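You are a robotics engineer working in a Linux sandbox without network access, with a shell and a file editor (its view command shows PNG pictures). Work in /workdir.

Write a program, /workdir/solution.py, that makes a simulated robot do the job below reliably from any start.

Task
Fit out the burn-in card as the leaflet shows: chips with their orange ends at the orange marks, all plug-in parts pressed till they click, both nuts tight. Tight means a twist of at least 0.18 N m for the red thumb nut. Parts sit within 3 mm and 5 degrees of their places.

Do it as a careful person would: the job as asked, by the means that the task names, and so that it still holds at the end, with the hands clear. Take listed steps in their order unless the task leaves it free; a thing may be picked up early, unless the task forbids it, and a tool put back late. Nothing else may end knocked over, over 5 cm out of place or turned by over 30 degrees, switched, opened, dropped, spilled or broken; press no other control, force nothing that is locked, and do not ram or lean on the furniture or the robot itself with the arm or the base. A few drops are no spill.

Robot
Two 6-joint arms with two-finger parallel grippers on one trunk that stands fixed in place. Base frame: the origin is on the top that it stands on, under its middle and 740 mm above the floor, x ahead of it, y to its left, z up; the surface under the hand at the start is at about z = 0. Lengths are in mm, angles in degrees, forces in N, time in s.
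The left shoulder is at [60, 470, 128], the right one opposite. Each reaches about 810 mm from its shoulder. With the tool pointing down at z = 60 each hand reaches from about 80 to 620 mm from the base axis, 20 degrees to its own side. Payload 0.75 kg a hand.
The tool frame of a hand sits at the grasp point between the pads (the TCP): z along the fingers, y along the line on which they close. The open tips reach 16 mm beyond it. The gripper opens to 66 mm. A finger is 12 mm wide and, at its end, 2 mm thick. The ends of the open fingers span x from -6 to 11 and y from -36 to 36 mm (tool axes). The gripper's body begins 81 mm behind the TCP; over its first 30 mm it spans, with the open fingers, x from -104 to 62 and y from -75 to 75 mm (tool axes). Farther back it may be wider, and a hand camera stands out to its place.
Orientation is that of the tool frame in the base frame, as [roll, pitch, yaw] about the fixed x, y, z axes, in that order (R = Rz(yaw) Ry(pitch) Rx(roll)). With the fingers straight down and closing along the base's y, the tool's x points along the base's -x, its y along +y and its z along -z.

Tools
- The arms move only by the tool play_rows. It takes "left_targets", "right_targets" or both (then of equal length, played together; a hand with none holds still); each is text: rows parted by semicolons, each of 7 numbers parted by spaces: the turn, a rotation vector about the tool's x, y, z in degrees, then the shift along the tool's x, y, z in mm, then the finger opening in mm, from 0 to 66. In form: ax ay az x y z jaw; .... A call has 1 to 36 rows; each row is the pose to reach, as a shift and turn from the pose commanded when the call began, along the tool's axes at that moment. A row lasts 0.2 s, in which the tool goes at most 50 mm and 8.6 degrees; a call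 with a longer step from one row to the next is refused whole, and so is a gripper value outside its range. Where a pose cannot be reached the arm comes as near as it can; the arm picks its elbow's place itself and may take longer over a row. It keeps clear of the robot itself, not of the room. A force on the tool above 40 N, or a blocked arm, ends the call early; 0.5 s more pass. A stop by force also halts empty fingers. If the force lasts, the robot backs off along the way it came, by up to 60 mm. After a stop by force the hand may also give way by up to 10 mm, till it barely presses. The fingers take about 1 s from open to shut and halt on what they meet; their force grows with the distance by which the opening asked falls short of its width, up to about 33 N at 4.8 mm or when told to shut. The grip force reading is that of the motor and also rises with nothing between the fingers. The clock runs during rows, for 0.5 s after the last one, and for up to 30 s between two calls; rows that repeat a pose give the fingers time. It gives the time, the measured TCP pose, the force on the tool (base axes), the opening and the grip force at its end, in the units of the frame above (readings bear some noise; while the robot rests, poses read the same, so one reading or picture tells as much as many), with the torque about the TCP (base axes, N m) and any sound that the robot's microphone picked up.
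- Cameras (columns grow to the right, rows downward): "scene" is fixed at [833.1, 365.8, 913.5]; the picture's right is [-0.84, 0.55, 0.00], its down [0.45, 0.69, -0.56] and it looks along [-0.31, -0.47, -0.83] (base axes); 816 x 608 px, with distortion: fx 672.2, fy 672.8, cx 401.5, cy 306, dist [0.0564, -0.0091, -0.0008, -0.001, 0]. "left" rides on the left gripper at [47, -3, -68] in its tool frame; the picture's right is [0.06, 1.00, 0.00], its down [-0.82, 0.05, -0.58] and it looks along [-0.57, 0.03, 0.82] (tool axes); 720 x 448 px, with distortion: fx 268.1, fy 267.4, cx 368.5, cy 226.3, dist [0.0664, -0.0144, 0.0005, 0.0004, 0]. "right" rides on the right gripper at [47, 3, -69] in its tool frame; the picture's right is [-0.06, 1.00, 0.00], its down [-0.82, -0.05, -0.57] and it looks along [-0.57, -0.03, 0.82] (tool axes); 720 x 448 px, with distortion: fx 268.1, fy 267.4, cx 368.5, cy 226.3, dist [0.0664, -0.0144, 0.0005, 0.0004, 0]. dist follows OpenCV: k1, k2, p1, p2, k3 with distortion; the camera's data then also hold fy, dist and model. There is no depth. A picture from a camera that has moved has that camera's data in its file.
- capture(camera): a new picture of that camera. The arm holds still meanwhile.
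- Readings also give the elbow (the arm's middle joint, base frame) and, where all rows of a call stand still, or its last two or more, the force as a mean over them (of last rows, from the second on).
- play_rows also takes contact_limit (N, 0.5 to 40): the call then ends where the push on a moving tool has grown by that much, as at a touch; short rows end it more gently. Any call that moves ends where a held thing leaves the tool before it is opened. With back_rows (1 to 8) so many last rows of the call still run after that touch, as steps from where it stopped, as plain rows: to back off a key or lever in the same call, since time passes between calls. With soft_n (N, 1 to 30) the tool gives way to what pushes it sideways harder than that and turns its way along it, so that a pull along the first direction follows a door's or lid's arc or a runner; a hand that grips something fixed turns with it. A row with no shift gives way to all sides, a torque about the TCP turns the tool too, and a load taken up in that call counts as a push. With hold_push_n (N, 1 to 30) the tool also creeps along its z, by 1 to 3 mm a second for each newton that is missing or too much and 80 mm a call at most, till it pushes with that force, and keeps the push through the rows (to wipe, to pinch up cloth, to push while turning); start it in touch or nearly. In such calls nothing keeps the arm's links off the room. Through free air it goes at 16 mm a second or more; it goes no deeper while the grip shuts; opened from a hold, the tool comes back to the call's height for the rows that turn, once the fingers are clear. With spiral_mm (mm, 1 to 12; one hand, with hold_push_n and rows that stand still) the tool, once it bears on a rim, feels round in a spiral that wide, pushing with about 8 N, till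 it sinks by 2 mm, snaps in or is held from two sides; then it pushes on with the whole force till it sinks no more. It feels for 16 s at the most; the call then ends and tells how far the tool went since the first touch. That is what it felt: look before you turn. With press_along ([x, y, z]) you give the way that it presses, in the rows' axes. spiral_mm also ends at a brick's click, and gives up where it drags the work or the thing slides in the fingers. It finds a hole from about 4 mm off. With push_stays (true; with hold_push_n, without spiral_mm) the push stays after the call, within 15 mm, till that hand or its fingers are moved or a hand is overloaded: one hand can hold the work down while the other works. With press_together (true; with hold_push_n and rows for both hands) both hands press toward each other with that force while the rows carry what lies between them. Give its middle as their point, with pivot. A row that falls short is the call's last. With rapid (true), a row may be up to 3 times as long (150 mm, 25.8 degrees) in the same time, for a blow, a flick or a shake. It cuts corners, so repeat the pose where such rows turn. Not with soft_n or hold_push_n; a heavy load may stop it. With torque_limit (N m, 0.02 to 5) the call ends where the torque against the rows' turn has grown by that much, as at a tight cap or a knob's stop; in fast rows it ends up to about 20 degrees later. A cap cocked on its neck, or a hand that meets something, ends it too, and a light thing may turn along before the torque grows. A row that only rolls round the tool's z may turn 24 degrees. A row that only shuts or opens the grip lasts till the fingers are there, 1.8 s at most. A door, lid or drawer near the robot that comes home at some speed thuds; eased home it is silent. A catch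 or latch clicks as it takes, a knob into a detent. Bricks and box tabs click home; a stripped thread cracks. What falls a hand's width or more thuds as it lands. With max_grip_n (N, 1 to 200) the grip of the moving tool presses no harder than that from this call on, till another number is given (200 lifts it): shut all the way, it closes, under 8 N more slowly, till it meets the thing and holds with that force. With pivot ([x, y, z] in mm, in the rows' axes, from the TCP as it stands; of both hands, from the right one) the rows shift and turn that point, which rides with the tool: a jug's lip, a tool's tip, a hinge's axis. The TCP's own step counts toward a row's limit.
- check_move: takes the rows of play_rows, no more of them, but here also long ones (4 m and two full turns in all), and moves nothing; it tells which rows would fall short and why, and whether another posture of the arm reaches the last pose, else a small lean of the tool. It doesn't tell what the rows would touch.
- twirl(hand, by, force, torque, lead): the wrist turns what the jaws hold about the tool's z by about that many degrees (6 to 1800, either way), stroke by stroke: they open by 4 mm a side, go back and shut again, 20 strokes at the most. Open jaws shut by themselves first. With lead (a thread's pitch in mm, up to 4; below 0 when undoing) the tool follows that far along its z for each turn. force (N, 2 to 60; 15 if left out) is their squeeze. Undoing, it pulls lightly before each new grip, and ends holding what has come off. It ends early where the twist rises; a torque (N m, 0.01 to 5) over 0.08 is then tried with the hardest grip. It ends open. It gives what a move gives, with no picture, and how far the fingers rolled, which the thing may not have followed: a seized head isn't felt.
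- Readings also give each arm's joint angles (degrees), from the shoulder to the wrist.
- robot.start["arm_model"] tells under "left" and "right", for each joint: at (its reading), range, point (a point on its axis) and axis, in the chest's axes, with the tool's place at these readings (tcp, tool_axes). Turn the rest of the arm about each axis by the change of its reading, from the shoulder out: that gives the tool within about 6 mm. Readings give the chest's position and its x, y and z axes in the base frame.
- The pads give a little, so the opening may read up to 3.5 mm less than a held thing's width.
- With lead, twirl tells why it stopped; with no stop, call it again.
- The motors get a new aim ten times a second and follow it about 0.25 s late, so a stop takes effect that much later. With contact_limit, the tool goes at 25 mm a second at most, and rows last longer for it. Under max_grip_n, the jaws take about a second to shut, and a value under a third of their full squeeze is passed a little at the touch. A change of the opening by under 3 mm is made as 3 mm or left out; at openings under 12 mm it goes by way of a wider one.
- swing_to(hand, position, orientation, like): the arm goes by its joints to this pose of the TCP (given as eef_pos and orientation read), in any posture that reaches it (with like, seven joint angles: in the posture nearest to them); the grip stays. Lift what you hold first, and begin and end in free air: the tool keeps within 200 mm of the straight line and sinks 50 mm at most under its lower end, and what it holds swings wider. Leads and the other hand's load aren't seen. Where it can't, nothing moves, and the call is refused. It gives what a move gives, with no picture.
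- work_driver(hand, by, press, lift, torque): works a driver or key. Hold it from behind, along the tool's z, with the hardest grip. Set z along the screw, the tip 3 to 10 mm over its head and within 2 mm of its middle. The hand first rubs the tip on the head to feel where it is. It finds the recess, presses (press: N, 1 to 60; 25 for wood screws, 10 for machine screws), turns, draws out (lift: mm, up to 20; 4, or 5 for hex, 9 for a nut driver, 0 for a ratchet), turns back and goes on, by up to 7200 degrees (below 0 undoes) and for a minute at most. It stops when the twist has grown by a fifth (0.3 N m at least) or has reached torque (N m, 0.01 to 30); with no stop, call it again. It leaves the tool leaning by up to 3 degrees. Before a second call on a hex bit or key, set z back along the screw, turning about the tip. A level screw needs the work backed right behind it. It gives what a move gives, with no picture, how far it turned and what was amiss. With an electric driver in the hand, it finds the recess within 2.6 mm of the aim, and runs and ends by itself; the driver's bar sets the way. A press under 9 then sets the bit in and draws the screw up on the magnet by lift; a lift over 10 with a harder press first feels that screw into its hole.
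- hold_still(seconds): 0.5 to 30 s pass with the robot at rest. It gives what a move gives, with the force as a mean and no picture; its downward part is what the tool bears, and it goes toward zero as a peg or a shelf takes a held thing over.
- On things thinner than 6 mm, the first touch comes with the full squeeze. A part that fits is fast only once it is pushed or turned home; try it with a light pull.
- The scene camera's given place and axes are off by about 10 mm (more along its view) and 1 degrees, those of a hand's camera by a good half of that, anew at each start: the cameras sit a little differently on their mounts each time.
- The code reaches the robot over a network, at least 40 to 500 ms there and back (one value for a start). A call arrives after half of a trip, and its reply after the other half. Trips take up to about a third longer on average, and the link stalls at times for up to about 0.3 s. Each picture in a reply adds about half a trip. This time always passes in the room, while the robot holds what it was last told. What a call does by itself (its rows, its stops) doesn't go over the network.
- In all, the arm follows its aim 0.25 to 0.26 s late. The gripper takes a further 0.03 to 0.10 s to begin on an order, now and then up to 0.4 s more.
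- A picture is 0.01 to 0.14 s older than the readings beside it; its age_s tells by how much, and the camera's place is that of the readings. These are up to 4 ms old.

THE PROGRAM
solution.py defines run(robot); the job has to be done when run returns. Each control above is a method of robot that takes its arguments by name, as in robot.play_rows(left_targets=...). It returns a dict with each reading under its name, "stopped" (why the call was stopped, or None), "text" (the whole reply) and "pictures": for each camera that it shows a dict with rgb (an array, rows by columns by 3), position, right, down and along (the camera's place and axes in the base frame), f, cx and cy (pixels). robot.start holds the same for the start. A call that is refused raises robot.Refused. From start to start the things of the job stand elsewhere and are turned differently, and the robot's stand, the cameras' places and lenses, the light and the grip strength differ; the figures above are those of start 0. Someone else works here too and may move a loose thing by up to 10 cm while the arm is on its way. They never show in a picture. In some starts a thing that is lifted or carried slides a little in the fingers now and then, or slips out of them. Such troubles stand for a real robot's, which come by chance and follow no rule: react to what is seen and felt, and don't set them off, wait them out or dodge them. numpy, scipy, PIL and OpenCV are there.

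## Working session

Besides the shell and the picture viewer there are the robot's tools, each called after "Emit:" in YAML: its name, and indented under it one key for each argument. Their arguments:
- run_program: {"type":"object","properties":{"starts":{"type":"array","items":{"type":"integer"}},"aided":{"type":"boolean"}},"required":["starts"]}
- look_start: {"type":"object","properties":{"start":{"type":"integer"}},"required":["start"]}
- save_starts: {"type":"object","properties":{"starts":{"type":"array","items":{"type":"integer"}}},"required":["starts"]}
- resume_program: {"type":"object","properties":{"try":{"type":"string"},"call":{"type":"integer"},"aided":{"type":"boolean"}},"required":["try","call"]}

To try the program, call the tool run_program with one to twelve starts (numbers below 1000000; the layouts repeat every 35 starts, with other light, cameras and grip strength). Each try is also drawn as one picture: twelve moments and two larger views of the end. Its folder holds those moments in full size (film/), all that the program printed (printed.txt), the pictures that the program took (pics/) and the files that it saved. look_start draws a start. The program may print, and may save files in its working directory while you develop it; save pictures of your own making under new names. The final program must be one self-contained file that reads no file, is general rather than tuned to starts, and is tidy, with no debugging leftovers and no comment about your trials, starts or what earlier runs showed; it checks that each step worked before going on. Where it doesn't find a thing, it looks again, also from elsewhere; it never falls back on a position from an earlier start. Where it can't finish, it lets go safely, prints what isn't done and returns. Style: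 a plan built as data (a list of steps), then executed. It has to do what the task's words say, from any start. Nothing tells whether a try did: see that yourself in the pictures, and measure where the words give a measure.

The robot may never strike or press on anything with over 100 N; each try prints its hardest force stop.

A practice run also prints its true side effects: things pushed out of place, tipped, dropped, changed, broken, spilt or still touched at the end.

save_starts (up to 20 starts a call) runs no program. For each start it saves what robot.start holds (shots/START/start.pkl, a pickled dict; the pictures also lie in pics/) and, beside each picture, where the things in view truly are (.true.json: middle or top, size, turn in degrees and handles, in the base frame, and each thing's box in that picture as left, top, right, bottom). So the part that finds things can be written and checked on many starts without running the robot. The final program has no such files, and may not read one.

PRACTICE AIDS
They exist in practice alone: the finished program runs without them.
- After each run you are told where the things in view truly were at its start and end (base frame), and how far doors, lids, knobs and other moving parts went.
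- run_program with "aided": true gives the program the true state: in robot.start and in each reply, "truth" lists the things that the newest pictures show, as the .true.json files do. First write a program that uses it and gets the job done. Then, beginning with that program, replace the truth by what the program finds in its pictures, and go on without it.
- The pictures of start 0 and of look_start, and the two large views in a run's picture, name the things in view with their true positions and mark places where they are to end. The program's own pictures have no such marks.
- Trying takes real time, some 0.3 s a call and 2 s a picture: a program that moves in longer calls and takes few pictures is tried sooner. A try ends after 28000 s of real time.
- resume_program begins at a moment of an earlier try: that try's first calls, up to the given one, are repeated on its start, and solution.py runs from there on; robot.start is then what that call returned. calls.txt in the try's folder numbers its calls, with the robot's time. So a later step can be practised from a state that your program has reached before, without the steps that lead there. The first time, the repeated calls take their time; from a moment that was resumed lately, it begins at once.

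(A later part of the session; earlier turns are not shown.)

```bash
cd /workdir && grep -n -A25 Traceback runs/024_start13/trace.txt | head -60; cat src/85_handling.py src/87_fitting.py
```

```text
670:Traceback (most recent call last):
671-  File "solution.py", line 2625, in run
672-    if troubled: checkpoint(bench, "recover"); recover(bench)
673-                                               ~~~~~~~^^^^^^^
674-  File "solution.py", line 2495, in recover
675-    search(bench)
676-    ~~~~~~^^^^^^^
677-  File "solution.py", line 1879, in search
678-    recognise(bench, views)
679-    ~~~~~~~~~^^^^^^^^^^^^^^
680-  File "solution.py", line 1840, in recognise
681-    if (score < CONVINCING or part.kind is BAR) and not confirm(bench, part, []):
682-                                                        ~~~~~~~^^^^^^^^^^^^^^^^^
683-  File "solution.py", line 1767, in confirm
684-    score = refit(bench, part, views)
685-  File "solution.py", line 1749, in refit
686-    LOG.append(dict(tag="refit", kind=kind.name, was=part.pose, pose=pose, score=float(score), count=len(views), tilt=float(np.degrees(np.arccos(min(1, upward(pose)[2]))))))
687-                                                                                                                                                        ~~~~~~^^^^^^
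688-  File "solution.py", line 1375, in upward
689-    axis = np.abs(pose[2, :3]).argmax()
690-                  ~~~~^^^^^^^
691-TypeError: 'NoneType' object is not subscriptable
692-2143 3915s MISHAP 'NoneType' object is not subscriptable
693-2143 3915s == recover
694-2144 3918s == shorting plug at J2
695-2148 3927s   refit shorti n2 m0.87 tilt1 [607.  299.5  14.5] moved 0


# ---------------------------------------------------------------- picking up and setting down


def centred(hold, grasp):
    """A part's pose in the hand once the pads have squared and centred it, given the grasp that was meant."""
    slide = offset(inv(grasp), hold)
    return nudge(inv(grasp), slide * (1, 0, 1, 0, 1, 0))


def descend(arm, tool, up, depth, point=TIP):
    """Takes a point of the tool down along `up` to a pose, in stages that are short enough for the shoulder's arc.

    Gives how far it has stayed above it.
    """
    stray = depth * np.linalg.norm(unit(arm.slopes(point)[:3, 1]) + up)
    for height in np.linspace(depth, 0, int(stray / 2.4) + 2)[1:]:
        goal = shift(height * up) @ tool
        arm.trim(goal, point, .6)
        if arm.lower(carry(goal, point)[2], point) > 2.5:
            break
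    return arm.height(point) - carry(tool, point)[2]


def pick(bench, part, move):
    """Takes a part, aiming by a last look at it."""
    arm, up = bench.use(move.arm.side), upward(part.pose)
    arm.travel(arm.model.joints(shift(HOVER * up) @ part.pose @ move.grasp), bench.space(), OPEN)
    view = arm.capture()
    check_neighbours(bench, view, part)
    if (seen := measure(bench, part, view)) is None:
        part.oriented = False
        raise Mishap(f"the {part.kind.name} is not where it was")
    tool = seen @ move.grasp
    depth = part.kind.solid(seen)[:, 2].max() - carry(tool, finger_points(0))[:, 2].min()
    arm.approach(tool, TIP, depth + 4, move.width + GAPE)
    left = descend(arm, tool, up, depth)
    LOG.append(dict(tag="note", what="pick", error=offset(tool @ shift(TIP), arm.tool @ shift(TIP)), depth=depth))
    if left > 2.5:
        part.oriented = False
        raise Mishap(f"the fingers met something beside the {part.kind.name}")
    arm.grip(0)
    if not -5 < arm.width - move.width < 2.5:
        arm.grip(max(arm.width, move.width) + GAPE)
        part.oriented = False
        raise Mishap(f"the fingers did not close on the {part.kind.name} as they should")
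    arm.part, arm.held_width, arm.clicked = part, move.width, False
    arm.grasped = arm.hold = centred(inv(arm.tool) @ seen, move.grasp)
    bench.parts.remove(part)
    if part.kind is BAR and 12 < seen[2, 3] < 30 and not bench.fixtures:
        bench.fixtures.append(BAR.solid(shift(0, 0, -BAR.size[2]) @ seen))  # its supports
    arm.glide(shift(HOVER * up) @ tool, 12)


def sight_hold(arm, view):
    """Measures how the part sits between the fingers. It is taken to have slid only where that fits clearly better."""
    kind, tool = arm.part.kind, arm.tool
    if arm.width < arm.held_width - 5:
        raise Mishap(f"the {kind.name} has slipped out of the fingers")
    view, axes = view.unmasked(view.pose), np.kron(np.eye(2), tool[:3, :3])

    def fit(hold, spread):
        found = fit_edges([view], kind.edges, tool @ hold, axes @ np.diag(spread) ** 2 @ axes.T, (4, 3, 2, 2), least=4.)
        if kind is BAR:  # from the hand, its ends show too poorly to tell a slide along it
            found.pose = found.pose @ shift(X * (carry(inv(found.pose) @ tool, TIP) - carry(inv(arm.grasped), TIP)))
        return found

    slides = [(x, 0, z, 0, angle, 0) for x, z, angle in steps_around(1, (4, 4, 5)) * (2.5, 2.5, 1.5 if kind is BAR else 5)]
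    holds = nudge(arm.grasped, np.array(slides))
    likeliest = np.argsort(-match(view, kind, tool @ holds)[0])[:8]
    held = fit(arm.grasped, [1.5, .5, 1.5, .5, 1, .5])
    slid = max((fit(hold, [2, .5, 2, .5, 4, .5]) for hold in [arm.grasped, *holds[likeliest]]), key=lambda fit: fit.hits)
    LOG.append(dict(tag="hold", kind=kind.name, was=arm.grasped, hold=inv(tool) @ held.pose, slid=inv(tool) @ slid.pose, tool=tool, hits=[(f.hits, f.seen) for f in (held, slid)]))
    if slid.hits > 1.2 * held.hits + 3 and slid.share > .45:
        arm.grasped = arm.hold = inv(tool) @ slid.pose
    else:
        arm.hold = inv(tool) @ held.pose if held.share > .35 else arm.grasped


def sight_card(bench, arm, view):
    """Where the card stands by a picture from close by, in the arm's own reckoning."""
    solids = [part.solid() for part in bench.parts] + ([arm.part.kind.solid(arm.tool @ arm.hold)] if arm.part else [])
    views = [view.without(solids)]
    fit = fit_edges(views, card_edges, bench.card, [1.5, 1.5, 1.5, .3, .3, .4], (7, 5, 3, 2, 2))
    if fit.share < .55:
        starts = [bench.card @ shift(x, y, 0) @ turn(2, yaw / 3) for x, y, yaw in steps_around(7, (2, 2, 1))]
        fit = best_fit(views, card_edges, starts, [6, 6, 1.5, .3, .3, 2], (10, 7, 5, 3, 2, 2), .65)
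    LOG.append(dict(tag="cardfit", pose=fit.pose, hits=fit.hits, seen=fit.seen))
    if fit.share < .5 or fit.hits < 12:
        bench.card_lost = True
        raise Mishap("the card is not where it was")
    if (np.array(apart(level(fit.pose), bench.card)) > (3.5, 1)).any():
        bench.move_card(fit.pose)
    return fit.pose


def foot_of(arm):
    """The middle of the held part's lower face, in the tool's frame."""
    pose = arm.tool @ arm.hold
    up = upward(pose)
    return carry(inv(arm.tool), pose[:3, 3] + up * ((arm.part.kind.solid(pose) - pose[:3, 3]) @ up).min())


def bring(bench, arm, place, height):
    """Carries the held part to some height over a place."""
    arm.travel(arm.model.joints(shift(0, 0, height) @ place @ inv(arm.hold)), bench.space())


def let_go(bench, arm, pose):
    """Opens the fingers and lifts the hand off the part, which is left at that pose."""
    part = arm.part
    arm.relax()
    arm.grip(arm.held_width + GAPE - 2)
    arm.part, part.pose = None, pose
    bench.parts.append(part)
    with contextlib.suppress(Mishap):  # the next travel begins by lifting, too
        arm.rise(HOVER - 5, 8)
    return part


def set_down(bench, arm, place):
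    """Stands the held part on the table or a tray."""
    bring(bench, arm, place, HOVER)
    sight_hold(arm, arm.capture())
    tool, foot = place @ inv(arm.hold), foot_of(arm)
    arm.approach(tool, foot, 6)
    arm.trim(tool, foot, 1.2)
    left = arm.lower(carry(tool, foot)[2] - 5, foot) - 5
    LOG.append(dict(tag="down", error=offset(tool, arm.tool), left=left))
    if left > 6:
        raise Mishap(f"something lies where the {arm.part.kind.name} was to be set down")
    return let_go(bench, arm, shift(offset(tool, arm.tool)[:3] * (1, 1, 0)) @ place)


def put_aside(bench, arm):
    """Sets the held part down wherever the hand can do so most easily, or at worst where it came from."""
    part, space, origin = arm.part, bench.space(), arm.part.pose
    sight_hold(arm, arm.capture())
    pose = arm.tool @ arm.hold
    places = np.vstack([origin[None], bench.places(Part(part.kind, pose), anyhow=True)])
    grasp = Grasps(inv(arm.hold)[None], np.array([arm.held_width]), np.zeros(1))
    for lift in (0, 4, 10):
        costs = hold_costs(arm, space, shift(0, 0, lift) @ places, grasp, .25)[:, 0]
        costs += apart(pose, places)[0] / 400 + (places[:, 2, 2] < .5) * (.3 + part.kind.squat)
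        costs[0] += 5
        if np.isfinite(costs).any():
            return set_down(bench, arm, places[costs.argmin()])
    raise Mishap(f"there is nowhere to set the {part.kind.name} down")


def clear_away(bench, part, pose):
    """Moves an inspected part well away from a pose. Tells whether a hand could."""
    places = bench.places(part, anyhow=True)
    move = plan_move(list(bench.arms.values()), bench.space(part), part, places[apart(pose, places)[0] > 120], [], .25)
    if move:
        pick(bench, part, move)
        set_down(bench, move.arm, move.place)
    return bool(move)


def loose_parts(bench, pose):
    """The parts that are not fitted yet, nearest to a pose first."""
    return sorted((part for part in bench.parts if not part.site), key=lambda part: apart(part.pose, pose)[0])


def fetch(bench, kind, seat):
    """Brings a loose part into a hand in a grasp that suits a seat. Gives the arm, and the seat as that grasp turns it."""
    for part in loose_parts(bench, bench.card @ seat)[::-1]:
        if part.kind is not kind and bench.on_card(part.pose[:3, 3]):
            inspect(bench, part)
            clear_away(bench, part, bench.card)
    loose = [part for part in loose_parts(bench, bench.card @ seat) if part.kind is kind]
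    if not loose:
        raise Mishap(f"the {kind.name} is not to be found")
    loose = [part for part in loose if bench.on_card(part.pose[:3, 3])] or loose
    for part in loose:
        for _ in range(7):
            if not inspect(bench, part):
                if clear_away(bench, part, part.pose):
                    continue
                break
            goals = bench.card @ seat @ kind.equals
            moves = (plan_move(list(bench.arms.values()), bench.space(part), part, goals, bench.places(part, anyhow), 1.)
                     for anyhow in (False, True))
            move = next(filter(None, moves), None)
            LOG.append(dict(tag="move", kind=kind.name, pose=part.pose, move=move and (move.arm.side, move.grasp, move.width, move.place, move.final, move.cost)))
            if move is None:
                break
            pick(bench, part, move)
            if move.final:
                return move.arm, inv(bench.card) @ move.place
            set_down(bench, move.arm, move.place)
    for part in loose_parts(bench, loose[0].pose)[1:3]:
        if part.kind is not BAR and apart(part.pose, loose[0].pose)[0] < 100:
            inspect(bench, part)
            if clear_away(bench, part, loose[0].pose):
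                break
    raise Mishap(f"no hand can get at the {kind.name}")


# ---------------------------------------------------------------- fitting parts to the card

GAP = 3.5  # how far over a rim or a stud a part is lined up
HOPS = ((0, 0), (0, 0), (1, 0), (-1, 0), (0, .9), (0, -.9), (1, .9), (-1, -.9), (1, -.9), (-1, .9), (2, 0), (-2, 0))
HELD_PUSHES = (14, 18, 21, 24)
BARE_PUSHES = ((12, 18, 24, 30), (12, 20, 38), (12, 20, 48))  # three tries, as a stop by force may cut one short


def line_up(bench, arm, seat, rim):
    """Holds the part just over a rim that lies that high above its seat. Gives the tool's pose for the seat itself."""
    for _ in range(4):
        view, before = arm.capture(), arm.tool
        sight_hold(arm, view)
        tool = sight_card(bench, arm, view) @ seat @ inv(arm.hold)
        arm.approach(shift(0, 0, rim) @ tool, foot_of(arm), GAP)
        if apart(before, arm.tool)[0] < 4:
            return tool
    raise Mishap(f"the {arm.part.kind.name} does not line up with its place")


def proud(arm, place):
    """How far the held part's highest corner is from being down at a place."""
    return (arm.part.kind.solid(arm.tool @ arm.hold) - arm.part.kind.solid(place))[:, 2].max()


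def entries(bench, arm, seat, rim, push=0):
    """Lowers the held part past a rim, feeling for the way in. Yields its place whenever it seems to have entered."""
    depth = 4 if push else np.clip(rim - 4, 6, 11)
    bring(bench, arm, bench.card @ seat, rim + 22)
    for along, across in HOPS:
        tool, foot = line_up(bench, arm, seat, rim), foot_of(arm)
        place, floor, sideways = tool @ arm.hold, carry(tool, foot)[2], unit(tool[:3, 1] * (1, 1, 0))
        tool = shift(across * sideways + along * np.cross(sideways, Z) + rim * Z) @ tool
        arm.trim(tool, foot, turning=min(2, arm.part.kind.size[0] / 57))
        LOG.append(dict(tag="line", hop=(along, across), error=offset(tool @ shift(foot), arm.tool @ shift(foot))))
        arm.lower(floor + rim - depth, foot)
        touch, aim = arm.height(foot) - floor, arm.aim
        LOG.append(dict(tag="touch", below=rim - touch, error=offset(tool @ shift(foot), arm.tool @ shift(foot))))
        if touch > rim + 5:
            arm.part.oriented = False
            bench.lost.append(place[:3, 3])
            raise Mishap(f"the {arm.part.kind.name} meets something over its place")
        if push:
            arm.press(arm.tool, push, foot)
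        sight_hold(arm, arm.capture())
        LOG.append(dict(tag="touch", below=rim - arm.height(foot) + floor, corner=rim - proud(arm, place), error=offset(tool @ shift(foot), arm.tool @ shift(foot)), clicked=arm.clicked))
        if arm.clicked or proud(arm, place) < rim - (.7 if push else min(.45 * depth, 3.5)):
            yield place
        arm.ease(aim, rest=0)
        arm.hang(floor + rim + GAP, foot)


def press_home(arm, point, pushes):
    """Presses harder and harder, till a click is heard, the tool strays, or the force is too much for the arm."""
    contact = arm.tool
    with contextlib.suppress(Mishap):
        for force in pushes:
            if arm.clicked or arm.part and np.linalg.norm(arm.force) > 35:
                break
            arm.press(contact, force, point, 3 if arm.part else 1)
            strayed = carry(arm.tool, point) - carry(contact, point)
            LOG.append(dict(tag="press", force=force, strayed=strayed, read=arm.force, clicked=arm.clicked))
            if np.linalg.norm(strayed[:2]) > 1.8 or strayed[2] < -8:
                break


def sight_seat(bench, arm, view, part, seat):
    """Measures a part on the card. Gives how it is nudged off its seat, or None where it is not there."""
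    card = sight_card(bench, arm, view)
    part.pose = card @ inv(bench.card) @ part.pose
    seen = measure(bench, part, view, (1.5, 1.5, .7, .5, .5, 2))
    part.pose = bench.card @ inv(card) @ (part.pose if seen is None else seen)
    LOG.append(dict(tag="off", error=None if seen is None else offset(card @ seat, seen)))
    return None if seen is None else offset(card @ seat, seen)


def sits_right(bench, part, seat, views):
    """Whether a part sits right, by the last picture or else by new ones. If it does not, it counts as loose."""
    for fresh in (not views, True, True):
        if fresh:
            look_anew(bench, part.pose[:3, 3], 150, views)
        part.pose = bench.card @ seat
        off = sight_seat(bench, bench.active, views[-1], part, seat)
        if off is not None and np.linalg.norm(off[:3]) < 2.5 and np.linalg.norm(off[3:5 + (part.kind is not NUT)]) < 4:
            return True
    bench.done.discard(part.site)
    part.site, part.oriented = None, False
    return False


def tamp(bench, part):
    """Presses a part that stands in its socket with the shut fingertips. Tells whether it clicked."""
    pokes, arms = Grasps.pokes(part.kind), list(bench.arms.values())
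    costs = np.array([hold_costs(arm, bench.space(part), part.pose[None], pokes, 2.)[0] for arm in arms])
    which, how = np.unravel_index(costs.argmin(), costs.shape)
    arm, poke = bench.use(arms[which].side), inv(bench.card) @ part.pose @ pokes.poses[how]
    arm.travel(arm.model.joints(shift(0, 0, HOVER) @ bench.card @ poke), bench.space(), OPEN)
    tool, arm.clicked = sight_card(bench, arm, arm.capture()) @ poke, False
    arm.grip(0)
    for pushes in BARE_PUSHES:
        arm.approach(tool, TIP, 6)
        arm.trim(tool, TIP, .5)
        left = arm.lower(carry(tool, TIP)[2] - 5, TIP) - 5
        LOG.append(dict(tag="note", what="tamp", left=left, lean=np.degrees(np.arccos(-tool[2, 2]))))
        if standing := -3.5 < left < 4:
            press_home(arm, TIP, pushes)
        arm.relax()
        if arm.clicked or not standing:
            break
    with contextlib.suppress(Mishap):
        arm.rise(HOVER, 8)
    return arm.clicked


def found_in(bench, step):
    """The part that already stands in a step's place, the right way round; or None."""
    seats = bench.card @ step.seat @ step.kind.equals
    for part in loose_parts(bench, seats[0])[:1]:
        if part.kind is step.kind and apart(part.pose, seats[0])[0] < 10 and inspect(bench, part):
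            off = offset(seats, part.pose)
            if ((np.linalg.norm(off[:, :2], axis=1) < 2.5) & (np.linalg.norm(off[:, 3:], axis=1) < 6)).any():
                return part
    return None


def insert(bench, step):
    """Sets a part into its socket and presses it till it clicks, with bare fingertips if the grip does not manage."""
    arm, seat = fetch(bench, step.kind, step.seat)
    for place in entries(bench, arm, seat, step.rim, 10):
        press_home(arm, foot_of(arm), HELD_PUSHES)
        left = proud(arm, place)
        LOG.append(dict(tag="note", what="pressed", left=left, clicked=arm.clicked))
        if arm.clicked or left < .72 * step.rim:
            part = let_go(bench, arm, shift(0, 0, 0 if arm.clicked else left) @ bench.card @ seat)
            if arm.clicked or tamp(bench, part):
                return part
            part.oriented = False
            break
    raise Mishap(f"the {step.kind.name} does not click into {step.name}")


def plug_in(bench, step):
    part = found_in(bench, step)
    if part is None or not tamp(bench, part):
        part = insert(bench, step)
    part.pose, part.site = bench.card @ step.seat, step.name


def lower_on(bench, step):
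    """Lowers a part over what is to keep it in place, lets go, and sees that it sits right."""
    arm, seat = fetch(bench, step.kind, step.seat)
    for place in entries(bench, arm, seat, step.rim):
        foot, tool = foot_of(arm), place @ inv(arm.hold)
        if (left := arm.height(foot) - carry(tool, foot)[2]) > 10:
            descend(arm, tool, Z, left, foot)
        arm.lower(carry(tool, foot)[2] - 3, foot)
        LOG.append(dict(tag="note", what="laid", left=proud(arm, place), error=offset(place, arm.tool @ arm.hold)))
        if offset(place, arm.tool @ arm.hold)[2] < 2.5:
            part = let_go(bench, arm, bench.card @ seat)
            if sits_right(bench, part, seat, [arm.capture()]):
                return part
            break
    raise Mishap(f"the {step.kind.name} does not go down at {step.name}")


def lay_on(bench, step):
    part = found_in(bench, step)
    if part is None or not sits_right(bench, part, step.seat, []):
        part = lower_on(bench, step)
    part.site, part.seat = step.name, step.seat


def check_sinks(bench, _):
    """Nothing holds the heat sinks down yet, and later they cannot be put right."""
    for part in [part for part in bench.parts if part.kind is SINK and part.site]:
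        if not sits_right(bench, part, part.seat, []):
            raise Mishap("a heat sink has shifted")
```

```bash
cd /workdir && cat src/80_bench.py src/82_looking.py
```

```text
# ---------------------------------------------------------------- the workplace

LEVEL = np.cos(np.radians(4))
PARKED = {"left": np.array([25, -20, 95, 0, 100, 0.]), "right": np.array([-25, -20, 95, 0, 100, 0.])}


class Bench:
    """The robot and all that it knows about its table. The card's pose anchors the frame of every measurement."""

    def __init__(self, robot):
        self.robot = robot
        self.arms = {side: Arm(robot, side) for side in ("left", "right")}
        self.card = self.leaflet = self.table = self.scene_pose = self.active = None
        self.trays, self.parts, self.fixtures = [], [], []
        self.lost = []  # where parts have gone missing
        self.card_lost = False
        self.done = set()  # names of steps

    def space(self, without=None):
        solids = card_solids(self.card) + leaflet_solids(self.leaflet) + self.fixtures
        solids += [solid for tray in self.trays for solid in tray_solids(*tray)]
        solids += [part.solid() for part in self.parts if part is not without]
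        ring = carry(turn(2, np.arange(0, 360, 30)), [X])[:, 0]
        bases = [arm.model.base()[:3, 3] * (1, 1, 0) + radius * ring + top * Z
                 for arm in self.arms.values() for radius, top in ((104, 25), (78, 170))]
        return Space(solids, bases)

    def places(self, part, anyhow=False):
        """Poses in which a part can be set down for a new grasp: on flat ground, with room around it."""
        kind, (x, y), space = part.kind, self.card[:2, 3], self.space(part)
        rests = [np.eye(4)]
        if kind is not BAR and (anyhow or not kind.squat or part.pose[2, 2] < -.5):
            rests += [turn(axis, angle) for axis in range(1 + anyhow) for angle in (90, -90)]
        room, count, spacing = (20, 300, 15) if kind is BAR else (kind.size[:2].max() / 2 + 13, 20, 70)
        poses = resting_poses(kind, space.open_spots((x - 220, y - 400), (x + 120, y + 400), room, count, spacing), rests)
        poses = poses[space.above(carry(poses, kind.rims.only(slice(None, None, 3)).points), 9) > -9.5]
        return (poses[:100, None] @ kind.equals[:2]).reshape(-1, 4, 4) if kind is BAR else poses

    def seats(self, kind):
        """The poses in which a part would stand if it fell into one of its free places, either way round."""
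        seats = [shift(0, 0, step.rim / 2 * (step.action is plug_in)) @ self.card @ step.seat @ turn(2, yaw)
                 for step in PLAN if step.kind is kind and step.name not in self.done for yaw in (0, 180)]
        return np.reshape(seats, (-1, 4, 4))

    def fitted(self, site):
        for part in self.parts:
            if part.site == site:
                return part
        raise Mishap(f"nothing is fitted at {site}")

    def forget(self, part):
        """Notes that a part is no longer where it was."""
        self.parts.remove(part)
        self.done.discard(part.site)
        self.lost.append(part.pose[:3, 3])

    def move_card(self, pose):
        """Notes that the card stands elsewhere now, with all that is on it."""
        for part in self.parts:
            if self.on_card(part.pose[:3, 3]):
                part.pose = level(pose) @ inv(self.card) @ part.pose
        self.card = level(pose)

    def find_card_again(self):
        self.use(None)
        fit = find_card(self.scene(), .4)
        if fit is None:
            raise Mishap("the card is not to be seen")
        self.move_card(fit.pose)
        self.card_lost = False

    def clear_view(self):
        """Lifts both hands off the table's middle before anything on it is known."""
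        for arm in self.arms.values():
            arm.aim = arm.q - 8 * SHOULDER
            arm.regain_aim()
            arm.travel(PARKED[arm.side], Space([block(shift(250, 0, 100), (300, 700, 200))]))

    def scene(self):
        view = View(self.robot.capture(camera="scene")["pictures"]["scene"])
        view.pose = view.pose if self.scene_pose is None else self.scene_pose
        return view

    def take_bearings(self):
        view = self.scene()
        fit = find_card(view, .55)
        if fit is None:
            raise Mishap("the card is not to be seen")
        sight = fit.pose[:3, 3] - view.eye
        self.card = level(shift(-sight * fit.pose[2, 3] / sight[2]) @ fit.pose)
        view.pose = self.scene_pose = self.card @ inv(fit.pose) @ view.pose
        self.leaflet, self.trays, self.table = find_leaflet(view), find_trays(view), find_table(view, self.card)
        if self.leaflet is None:
            raise Mishap("the leaflet is not to be seen")

    def use(self, side):
        """Gives one arm the table to itself, or parks both."""
        for arm in self.arms.values():
            if arm.side != side and np.abs(arm.q - PARKED[arm.side]).max() > 5:
                arm.travel(PARKED[arm.side], self.space())
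        self.active = self.arms.get(side)
        return self.active

    def learn_fingers(self, arm, view):
        """Finds where the camera sits on the hand."""
        edges = finger_edges(view.opening)
        bare = view.unmasked(arm.model.mount())
        starts = shift(steps_around(6) if not arm.model.finger_sights else np.zeros((1, 3)))
        radii = (3, 2) if arm.model.finger_sights else (16, 10, 6, 4, 3, 2)
        fit = best_fit([bare], lambda eye: edges, starts, [6, 6, 6, .6, .6, .6], radii, .9, least=6., prior=np.eye(4))
        if fit.hits >= 48:
            arm.model.add_fingers(bare, fit)
            arm.place_view(view)

    def learn_card(self, arm, view):
        """Improves an arm's calibration by a picture of the card. Gives the fit, or None where it is poor."""
        known = len(arm.model.card_sights)
        turns = steps_around(3, (3, 3, 0) if known < 2 else (1, 1, 0) if known < 6 else (0, 0, 0))
        starts = [view.pose @ twist([0, 0, 0, *step]) @ inv(view.pose) @ self.card for step in turns]
        radii, spread = ((14, 10, 6, 4, 3, 2, 2), [30, 30, 30, 6, 6, 6]) if known < 6 else ((5, 3, 2, 2), [4, 4, 4, 1, 1, 1])
        fit = best_fit([view], card_edges, starts, spread, radii, .8)
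        if fit.share < .65 or fit.hits < 60:
            return None
        arm.model.add_card(view.q, view, fit, self.card)
        arm.place_view(view)
        return fit

    def calibrate(self, side, count=9):
        """Shows the card to a hand's camera from postures that differ as much as they can."""
        arm, space = self.use(side), self.space()
        target = carry(self.card, (0, 40 * np.sign(arm.shoulder[1]), BOARD_Z))
        visited = []
        while len(arm.model.card_sights) < count:
            if len(visited) > 2 * count:
                raise Mishap(f"the {side} camera does not make out the card")
            settled = len(arm.model.card_sights) >= 3
            options = [arm.viewpoints(target, distance, (0, 15, 30, 45), space, 25 if settled else 55)
                       for distance in (200, 260, 330)]
            q, sights = (np.vstack(column) for column in zip(*options))
            novelty = np.min([np.linalg.norm((q - old) * (2, 2, 1, 1, 1, .4), axis=1) for old in visited], 0) if visited else 0
            visited.append(q[np.argmax(novelty * (.3 + settled) - 60 * sights[:, 2] - .15 * np.abs(q - arm.q).max(1))])
            arm.travel(visited[-1], space, OPEN if len(visited) % 3 else 30., 20 if settled else 45)
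            view = arm.capture()
            self.learn_fingers(arm, view)
            self.learn_card(arm, view)

    def floor(self, point):
        """The height of the card, the tray or the table under a point."""
        in_tray = any((np.abs(carry(inv(pose), point))[:2] < np.array(size) / 2).all() for pose, size in self.trays)
        return BOARD_Z if self.on_card(point) else TRAY_FLOOR * in_tray

    def on_card(self, point):
        return (np.abs(carry(inv(self.card), point)) < np.array(CARD_SIZE) / 2)[:2].all()

    def on_table(self, point):
        """Whether a loose part may be at a point: not off the table, nor on the leaflet or an arm's base."""
        leaflet = carry(inv(self.leaflet), point)
        return (cv2.pointPolygonTest(self.table, tuple(point[:2]), True) > -5 and not (leaflet[0] < 0 and abs(leaflet[1]) < 210)
                and all(np.linalg.norm((point - arm.model.base()[:3, 3])[:2]) > 95 for arm in self.arms.values()))

    def unexplained(self, view):
        """A picture without the known things that might pass for a part. Whatever has colour may lie on a socket."""
        walls = tray_solids(self.card, CARD_SIZE[:2], BOARD_Z)[:4]
        marks = [block(self.card @ shift(MARK[0], y, BOARD_Z), (*MARK[1:], 0)) for y in CHANNELS]
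        known = walls + marks + self.fixtures + [part.solid() for part in self.parts] + [np.vstack(leaflet_solids(self.leaflet))]
        view = view.without(known, 2)
        view.free &= view.without(card_solids(self.card)[1:], 2).free | (view.likeness("drab") < 30)
        return view

    def unobstructed(self, view, part):
        """A picture without the things that may hide a part, or blend with it."""
        middle, foot = part.pose[:3, 3], part.solid()[:, 2].min()
        solids = [np.vstack(leaflet_solids(self.leaflet))]
        if not self.on_card(middle) and self.on_card(view.at_height(view.project(middle * (1, 1, 0)), BOARD_Z)):
            solids.append(card_solids(self.card)[0])
        for other in self.parts:
            nearer = np.linalg.norm(other.pose[:3, 3] - view.eye) < np.linalg.norm(middle - view.eye)
            if other is not part and other.pose[2, 3] > foot and (nearer or other.kind.colour == part.kind.colour):
                solids.append(other.solid())
        return view.without(solids)

    def missing(self):
        """How many parts of each kind are neither in sight nor in a hand."""
        known = [part.kind for part in self.parts] + [arm.part.kind for arm in self.arms.values() if arm.part]
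        return {kind: kind.count - known.count(kind) for kind in KINDS if known.count(kind) < kind.count}

    def at_rest(self, kind, pose):
        """A measured pose, set level on the table or a tray if it nearly is so."""
        up, floor = upward(pose), self.floor(pose[:3, 3])
        if kind.flips and pose[2, 2] < -.5:
            pose = pose @ turn(0, 180)
        lowest = kind.solid(pose)[:, 2].min()
        if up[2] < LEVEL or kind is BAR:
            return shift(0, 0, max(0, -lowest)) @ pose
        pose = nudge(pose, [0, 0, 0, *np.degrees(np.cross(up, Z))])
        return kind.set_on(pose, floor) if lowest < floor + 2.5 else pose


# ---------------------------------------------------------------- looking for parts

PLAUSIBLE, CONVINCING = .5, .62  # merits
LABEL_CONTRAST = .04
SHARP = .7  # pixels a millimetre that it takes to tell a plain face from a labelled one


def look_at(bench, target, distance, rate):
    """Takes a picture of a point, along the line of sight that `rate` likes best among the free ones."""
    space, options = bench.space(), []
    for arm, farther in itertools.product(bench.arms.values(), (0, 50, 120)):
        q, sights = arm.viewpoints(target, distance + farther, (0, 15, 30, 45, 55), space, 16)
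        if len(q):
            hidden = space.above(target - sights[:, None] * np.arange(35, distance, 8)[:, None], 0) < 0
            scores = rate(sights) - hidden - np.abs(q - arm.q).max(1) / 700 - farther / 200 - .2 * (arm is not bench.active)
            options.append((scores.max(), arm, q[scores.argmax()]))
    if not options:
        raise Mishap("no hand can bring its camera there")
    _, arm, q = max(options, key=lambda option: option[0])
    bench.use(arm.side).travel(q, space, OPEN)
    return arm.capture()


def look_anew(bench, target, distance, views, faces=np.zeros((0, 3))):
    """Adds a picture of a point from another side, which shows as many faces with these normals as it can."""
    def rate(sights):
        stale = sum(ramp(sights @ unit(target - old.eye), .6, 1) for old in views)
        return ramp(-sights @ faces.T, .25, .65).sum(1) - (1 if views else 4) * np.abs(sights[:, 2] + .83) - stale

    views.append(look_at(bench, target, distance, rate))


def refit(bench, part, views):
    """Fits a part to pictures: from where it is thought to be, and from scratch unless that is beyond doubt. Gives the merit."""
    kind, space = part.kind, bench.space(part)
    views = [bench.unobstructed(view, part) for view in views]
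    pose = fit_part(views, kind, part.pose, [4, 4, 2, 3, 3, 6], (8, 5, 3, 2)).pose
    pose = fit_part(views, kind, slide_bar(views, pose, 60) if kind is BAR else pose, [3, 3, 2, 3, 3, 4]).pose
    score = merit(views, kind, pose) - doubt(kind, pose, space)
    if kind is not BAR and not (part.oriented and score > CONVINCING):
        rival, elsewhere = locate(views, kind, part.pose[:3, 3], space, bench.seats(kind))
        if rival > score + .02:
            score, pose, part.oriented = rival, elsewhere, False
    LOG.append(dict(tag="refit", kind=kind.name, was=part.pose, pose=pose, score=float(score), count=len(views), tilt=float(np.degrees(np.arccos(min(1, upward(pose)[2]))))))
    part.pose = pose if score > PLAUSIBLE else part.pose
    return score


def confirm(bench, part, views):
    """Measures a part from close by, adding to the pictures till they leave no doubt. Tells whether it is there."""
    if part.kind is BAR:
        for _ in range(2):
            ends = carry(part.pose, [-100 * X, 100 * X])
            views[:] = [look_at(bench, end, 170, lambda sights: -4 * sights[:, 2]) for end in ends]
            score = refit(bench, part, views)
            if np.linalg.norm(ends.mean(0) - part.pose[:3, 3]) < 25:
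                break
        return score > PLAUSIBLE
    for count, enough in enumerate((CONVINCING, CONVINCING, PLAUSIBLE)):
        look_anew(bench, part.pose[:3, 3], 135, views)
        if count or part.oriented:
            score = refit(bench, part, views)
            if score > enough and (count or part.oriented and upward(part.pose)[2] > LEVEL):
                return True
            if count and score < PLAUSIBLE / 2:
                break
    return False


def orient(bench, part, views):
    """Looks at a part from more sides till it is clear which face is its top. Tells whether it has become clear."""
    kind, tops = part.kind, part.kind.tops()
    while not part.oriented and (kind.label or kind.marks):
        bare = [bench.unobstructed(view, part) for view in views]
        poses = [fit_edges([view], kind.edges, part.pose, (1.5, 1.5, 1, .5, .5, 1), (3, 2), least=4.).pose for view in bare]
        sharpness, contrast = np.array([max(label_contrast(view, kind, pose @ top) for view, pose in zip(bare, poses))
                                        for top in tops]).T
        LOG.append(dict(tag="label", kind=kind.name, sharpness=sharpness.copy(), contrast=contrast.copy()))
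        unseen, normals = sharpness < SHARP, (part.pose @ tops)[:, :3, 2]
        sideways = unseen & (normals[:, 2] > -.7)
        part.oriented = (contrast * ~unseen).max() > LABEL_CONTRAST
        if part.oriented or not sideways.any() or len(views) > 3 + unseen.sum():
            top = tops[np.argmax(contrast * ~unseen if part.oriented else unseen)]
            part.pose = fit_part(bare, kind, part.pose @ top, [2, 2, 2, 2, 2, 2]).pose
            return part.oriented or unseen.sum() == 1 or (unseen.any() and not sideways.any())
        look_anew(bench, part.pose[:3, 3], 135, views, normals[sideways])
    part.oriented = part.oriented or kind is BAR or part.pose[2, 2] > LEVEL
    return True


def inspect(bench, part):
    """Makes sure of where a part lies and, as far as it can, of how. Tells whether its top is known."""
    views = []
    if not confirm(bench, part, views):
        bench.forget(part)
        raise Mishap(f"the {part.kind.name} is not where it was")
    check_neighbours(bench, views[-1], part)
    known = orient(bench, part, views)
    part.pose = bench.at_rest(part.kind, part.pose)
    return known


def candidates(bench, views, kinds):
    """Parts of some kinds, all of one colour, that the pictures may show; each with its merit."""
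    space, tried = bench.space(), []
    for seat in bench.seats(BAR)[:BAR in kinds]:  # there it would blend with the heat sinks
        if (score := merit(showing(views, seat[:3, 3], 3), BAR, seat)) > .8 * PLAUSIBLE:
            yield score, Part(BAR, seat)
    for view in views:
        for point in seeds(bench.unexplained(view), kinds[0].colour, bench.floor):
            ray = unit(point - view.eye)
            if not bench.on_table(point) or any(np.linalg.norm(np.cross(old - point, ray)) < reach for old, reach in tried):
                continue
            tried.append((point, 7))
            for kind in kinds:
                clear = [bench.unobstructed(one, Part(kind, shift(point))) for one in views]
                score, pose = locate_bar(clear, point) if kind is BAR else locate(clear, kind, point, space, bench.seats(kind))
                LOG.append(dict(tag="cand", kind=kind.name, point=point, score=score, pose=pose))
                if score > .8 * PLAUSIBLE:
                    tried += [(spot, 20 if score > CONVINCING else 8) for spot in Part(kind, pose).core()]
                    yield score - .1 * (len(showing(views, point, 2)) == 1), Part(kind, pose)


def recognise(bench, views):
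    """Adds the missing parts that the pictures show, the most convincing and largest first. Doubtful ones get a closer look."""
    groups = [[kind for kind in bench.missing() if kind is BAR]]
    groups += [[kind for kind in bench.missing() if kind.colour == colour and kind is not BAR]
               for colour in dict.fromkeys(kind.colour for kind in KINDS)]
    found = [candidate for kinds in groups if kinds for candidate in candidates(bench, views, kinds)]
    refuted = []
    for score, part in sorted(found, key=lambda item: -item[0] - .06 * np.log(item[1].kind.size.prod())):
        rivals = bench.parts + [other for other in refuted if other.kind is part.kind]
        if part.kind in bench.missing() and len(refuted) < 8 and not any(part.overlaps(other) for other in rivals):
            bench.parts.append(part)
            if (score < CONVINCING or part.kind is BAR) and not confirm(bench, part, []):
                refuted.append(bench.parts.pop())
            LOG.append(dict(tag="note", what="found", kind=part.kind.name, at=part.pose[:3, 3], score=100 * float(score), kept=part in bench.parts))


def survey(bench):
    """Looks over both trays, quarter by quarter."""
    for tray, _ in sorted(bench.trays, key=lambda tray: tray[0][1, 3]):
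        for x, y in ((-70, -70), (80, -70), (80, 70), (-70, 70)):
            towards = unit(-tray[:3, :2] @ (x, y) / 250 - Z)
            yield look_at(bench, carry(tray, (x, y, 10)), 250, lambda sights: 3 * sights @ towards)


def blobs(bench, view):
    """Points at which a picture shows the colour of a missing part, likeliest first."""
    view = bench.unexplained(view)
    found = [[point for point in seeds(view, colour, bench.floor) if bench.on_table(point)]
             for colour in dict.fromkeys(kind.colour for kind in bench.missing())]
    return [point for rank in itertools.zip_longest(*found) for point in rank if point is not None]


def hiding_places(bench):
    """Where to look for missing parts: where one was lost, where the scene camera sees its colour, and all around the card."""
    yield from bench.lost
    bench.use(None)
    yield from blobs(bench, bench.scene())[:8]
    yield from filter(bench.on_table, bench.card[:3, 3] + steps_around(140, (1, 3, 0)))


def search(bench):
    """Looks about till no part is missing."""
    looked, places = [], hiding_places(bench)
    while bench.missing() and (target := next(places, None)) is not None:
        target = target * (1, 1, 0) + (bench.floor(target) + 15) * Z
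        if all(np.linalg.norm(target - old) > 50 for old in looked):
            looked.append(target)
            views = [look_at(bench, target, 230, lambda sights: -2 * sights[:, 2])]
            while len(views) < 3 and blobs(bench, views[0]):
                look_anew(bench, target, 230, views)
            recognise(bench, views)
    bench.lost = []


def measure(bench, part, view, spread=(1.5, 1.5, 1, .5, .5, 2)):
    """The pose of a known part by one picture, or None where it is not there."""
    view = bench.unobstructed(view, part)
    fits = [fit_part([view], part.kind, part.pose, spread, (8, 5, 3, 2)),
            fit_edges([view], part.kind.edges, part.pose, spread, (4, 3, 2, 2), least=4.)]
    fit = max(fits, key=lambda fit: fit.hits)
    colours = agreement(view, part.kind, fit.pose)
    LOG.append(dict(tag="measure", kind=part.kind.name, was=part.pose, pose=fit.pose, hits=[(f.hits, f.seen) for f in fits], agree=colours or 0))
    if fit.seen < 10:
        return part.pose
    coloured = colours is None or colours > .42 * part.kind.clarity
    return fit.pose if fit.share > (.45 if coloured else .68) else None


def check_neighbours(bench, view, part):
    """Makes sure that the other loose parts which a picture should show well are still there."""
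    for other in [other for other in bench.parts if other is not part and not other.site and other.kind is not BAR]:
        clear, middle = bench.unobstructed(view, other), other.pose[:3, 3]
        if match(clear, other.kind, other.pose[None])[1][0] > .8 and np.linalg.norm(middle - view.eye) < 230:
            if measure(bench, other, view, (3, 3, 2, 1, 1, 4)) is None:
                other.oriented = False
                if locate([clear], other.kind, middle, bench.space(other), bench.seats(other.kind))[0] < PLAUSIBLE:
                    bench.forget(other)
    if bench.lost:
        raise Mishap("a part is not where it was")
```

```bash
cd /workdir/tools && cat cl.py tr.sh; python cl.py 024_start21 715 732; cat ../src/88_nuts.py
```

```text
from lib import *
# cl.py RUN a b
prev=None
for d in log(sys.argv[1],'calls'):
    if int(sys.argv[2])<=d['n']<=int(sys.argv[3]):
        A=d['aims']; f=lambda v:' '.join('%6.2f'%x if abs(x)>.005 else '     .' for x in v)
        da=A[-1]-prev['aims'][-1] if prev is not None and prev['side']==d['side'] else A[-1]*np.nan
        print(d['n'],'%-14s'%d['extra'].split('<')[1][:14],len(A),'da',f(da),'|dq',f(d['q']-d['q0']),'|lag',f(A[-1]-d['q']),'| tip',np.round(carry(d['tool'],TIP),1))
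    prev=d
#!/bin/bash
# tr.sh RUN a b [pattern to drop]
awk -v a=$2 -v b=$3 '$1>=a && $1<=b' /workdir/runs/$1/trace.txt | grep -v "TEXT${4:+\|$4}" | sed 's/ [0-9]*s  */ /; s/note what=//; s/  */ /g; s/\[ /[/g' | cut -c1-${W:-130}
715 step           2 da      .   1.64      .      .      .      . |dq  -0.04   0.22  -0.01   0.03  -0.12  -0.05 |lag   0.07  -0.45  -0.45  -0.07   0.26   0.15 | tip [ 408.3 -229.2   80.8]
716 clasp          1 da      .      .      .      .      .      . |dq   0.07      .   0.02      .  -0.02   0.06 |lag      .  -0.45  -0.47  -0.08   0.28   0.09 | tip [ 408.  -228.8   80.7]
717 run_down       1 da      .      .      .      .      . 320.00 |dq   0.01   0.09   0.01  -0.01  -0.06 319.44 |lag  -0.01  -0.53  -0.48  -0.07   0.35   0.65 | tip [ 406.9 -226.7   79.9]
718 run_down       1 da      .      .      .      .      .  -0.65 |dq      .      .      .      .      .      . |lag  -0.01  -0.53  -0.48  -0.07   0.35      . | tip [ 406.9 -226.7   79.9]
719 unhand         1 da      .      .      .      .      .      . |dq      .  -0.01   0.04      .  -0.02      . |lag      .  -0.52  -0.51  -0.07   0.36      . | tip [ 406.8 -226.8   79.8]
720 drop_follow    7 da      .  -3.49  -5.45   0.01   7.26  -0.04 |dq  -0.02  -2.33  -4.97   0.02   7.20  -0.06 |lag   0.02  -1.69  -0.99  -0.07   0.43   0.03 | tip [ 406.6 -227.1  122.5]
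721 drop_follow    17 da -57.33 -35.10   9.70  -0.61  19.72 -159.36 |dq -56.90 -36.02   9.08  -0.71  19.84 -159.17 |lag  -0.41  -0.76  -0.37   0.03   0.31  -0.16 | tip [ 280.5 -576.   292.9]
722 drop_follow    18 da      .      .      .      .      .      . |dq -77.36  59.68 -49.84  -1.74 -20.86 -160.02 |lag   0.25  -0.36  -1.10  -0.28   0.07  -0.09 | tip [403.    0.8 140.4]
724 drop_follow    4 da   0.18   3.06   0.01   0.01   0.43   0.50 |dq   0.22   3.42  -0.76  -0.01   0.55   0.17 |lag   0.21  -0.72  -0.33  -0.26  -0.05   0.23 | tip [405.    1.9 109. ]
725 step           2 da      .   0.35      .      .      .      . |dq   0.02   0.24   0.09  -0.05   0.12   0.06 |lag   0.19  -0.61  -0.42  -0.21  -0.17   0.18 | tip [404.5   2.6 105.9]
726 step           2 da      .   0.09      .      .      .      . |dq   0.01   0.02      .      .  -0.02   0.01 |lag   0.18  -0.54  -0.42  -0.21  -0.15   0.17 | tip [404.6   2.6 105.7]
727 step           2 da      .      .      .      .  -0.11      . |dq   0.01   0.02  -0.01      .  -0.01   0.01 |lag   0.17  -0.57  -0.41  -0.21  -0.24   0.16 | tip [404.7   2.6 105.5]
728 step           3 da      .   0.74      .      .      .      . |dq      .   0.10   0.68   0.01  -0.77  -0.07 |lag   0.17   0.08  -1.09  -0.22   0.53   0.23 | tip [405.    2.3 101. ]
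729 step           3 da      .  -0.05      .      .      .      . |dq  -0.01   0.09  -0.04   0.03   0.03  -0.01 |lag   0.18  -0.06  -1.05  -0.25   0.50   0.24 | tip [405.    2.3 100.3]
730 step           3 da      .   0.06      .      .      .      . |dq   0.01   0.10   0.05  -0.06  -0.03   0.03 |lag   0.17  -0.09  -1.10  -0.19   0.53   0.21 | tip [404.9   2.4  99. ]
731 drop_follow    7 da      .   1.19 -10.49   0.02   9.07  -0.79 |dq      .   1.41 -10.40   0.05   9.21  -0.50 |lag   0.17  -0.32  -1.19  -0.22   0.39  -0.08 | tip [404.3   3.3 139.4]
732 drop_follow    2 da   0.08  -7.61  11.00  -0.03  -9.47   0.84 |dq   0.19  -5.68  10.12  -0.25  -8.86   0.84 |lag   0.06  -2.24  -0.31      .  -0.22  -0.07 | tip [405.9   3.  144.9]


# ---------------------------------------------------------------- turning the nuts

ROLL = np.eye(6)[5]
STROKE = (-160., 160.)  # of the wrist's roll
FREE_TURN = 1900.  # brings a nut to just over the bar; with both there, the bar stays level as they are tightened
TIGHT = .38  # N m at the wrist, whose own friction takes up to a quarter of that
AXLE = TIP * Z  # the point between the fingertips that the roll leaves in place
AXLE_HEIGHT = 79.  # there upright pads cover a nut all its way down, and clear the bar


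def stand_over(bench, nut):
    """Sets open fingers around a nut on its stud, as upright as an arm can, with the wrist's roll on the stud's axis."""
    lean, azimuth = (v.ravel() for v in np.meshgrid(np.arange(0, 21, 2), np.arange(0, 360, 20)))
    stances = shift(.3 * lean[:, None] * Z) @ turn(2, azimuth) @ turn(1, 180 + lean) @ shift(-AXLE)
    stud, space, options = (*STUDS[nut.site], AXLE_HEIGHT), bench.space(nut), []
    for arm in bench.arms.values():
        q = arm.model.joints(shift(carry(bench.card, stud)) @ stances) * (1 - ROLL)
        for k in np.nonzero(within_limits(q, 4))[0]:
            options.append((lean[k] + 20 * stretch(q[k]) + 8 * ramp(q[k, 4], 30, 8), arm, q[k]))
    for _, arm, q in sorted(options, key=lambda option: option[0]):
        frames = arm.model.frames(q + np.arange(0, 360, 30)[:, None] * ROLL)
        if (space.clearance(frames, finger_points(NUT.size[0] + GAPE)[:1], 0) > 0).all():
            break
    else:
        raise Mishap("no hand can stand over the nut")
    arm, q = bench.use(arm.side), q + STROKE[0] * ROLL
    stance = shift(-carry(bench.card, stud)) @ arm.model.tool(q)
    arm.travel(q - 6 * SHOULDER, bench.space(), OPEN)
    tool = shift(carry(sight_card(bench, arm, arm.capture()), stud)) @ stance
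    LOG.append(dict(tag="note", what="stance", side=arm.side, q=q, lean=np.degrees(np.arccos(np.clip(-tool[2, 2], -1, 1)))))
    arm.approach(tool, AXLE, 22, NUT.size[0] + GAPE)
    if descend(arm, tool, Z, 18, AXLE) > 4:
        raise Mishap("the fingers met something beside the nut")
    return arm, tool


def astray(arm, tool):
    """Whether the fingertips are too far from where a stance has them."""
    error = carry(arm.tool, AXLE) - carry(tool, AXLE)
    LOG.append(dict(tag="note", what="axle", error=error))
    return np.linalg.norm(error[:2]) > 2 or not -3.5 < error[2] < 2.5


def clasp(bench, arm, tool, nut, squeeze):
    """Winds the open hand back for a stroke, and shuts it on the nut."""
    wind(arm, STROKE[0])
    for tries in range(6):
        if not astray(arm, tool):
            break
        arm.hang(carry(tool, AXLE)[2], AXLE)
        if tries or astray(arm, tool):
            arm.trim(tool, AXLE, .6, 0.)
    else:
        raise Mishap("the hand does not keep its place at the nut")
    arm.grip(0, squeeze)
    if abs(arm.width - NUT.size[0]) > 5:
        if arm.width < NUT.size[0] / 2 and not nut.turned:
            bench.forget(nut)
        unhand(arm)
        raise Mishap("the fingers did not close on the nut as they should")


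def wind(arm, angle):
    """Rolls the wrist's aim to an angle. Gives the twist that is left in the joint, in N m."""
    arm.play([np.where(ROLL, angle, arm.aim)], rest=1)
    return np.radians(arm.aim - arm.q - arm.lag(arm.q, True))[5] * arm.STIFFNESS[5]


def unhand(arm):
    arm.play([np.where(ROLL, arm.q, arm.aim)])
    arm.grip(NUT.size[0] + GAPE - 2)


def run_down(bench, step):
    """Turns a nut down its stud, with a grip so light that it slips if the nut meets the bar early."""
    nut = bench.fitted(step.after)
    while nut.turned < FREE_TURN:
        arm, tool = stand_over(bench, nut)
        while nut.turned < FREE_TURN and arm.aim_known:
            clasp(bench, arm, tool, nut, 4)
            with contextlib.suppress(Mishap):
                wind(arm, min(STROKE[1], STROKE[0] + FREE_TURN - nut.turned + 20))
            nut.turned += max(arm.q[5] - STROKE[0], 120)
            LOG.append(dict(tag="note", what="stroke", width=arm.width, turned=nut.turned))
            unhand(arm)
        arm.rise(HOVER, 8)


def tighten(bench, step):
    """Turns a nut on in short steps, with the hardest grip, till it takes the full twist; and sees that it is down."""
    nut = bench.fitted(step.after)
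    arm, tool = stand_over(bench, nut)
    for _ in range(10):
        clasp(bench, arm, tool, nut, 200)
        twists = [0.]
        while twists[-1] < TIGHT and arm.aim[5] < STROKE[1]:
            onward = np.clip(45 * (TIGHT + .1 - twists[-1]), 4, 20) if len(twists) > 1 else 8
            twists.append(wind(arm, min(arm.aim[5] + onward, STROKE[1])))
        clear_of_bar = arm.height(AXLE) > carry(tool, AXLE)[2] - 5
        LOG.append(dict(tag="note", what="twists", twists=np.round(twists, 2).tolist(), error=carry(arm.tool, AXLE) - carry(tool, AXLE)))
        unhand(arm)
        if twists[-1] >= TIGHT and clear_of_bar:
            break
    else:
        raise Mishap("the nut does not get tight")
    arm.rise(HOVER, 8)
    nut.pose = bench.card @ step.seat
    off = sight_seat(bench, arm, arm.capture(), nut, step.seat)
    if off is not None and off[2] > 3:
        raise Mishap("the nut binds before it is down")
```

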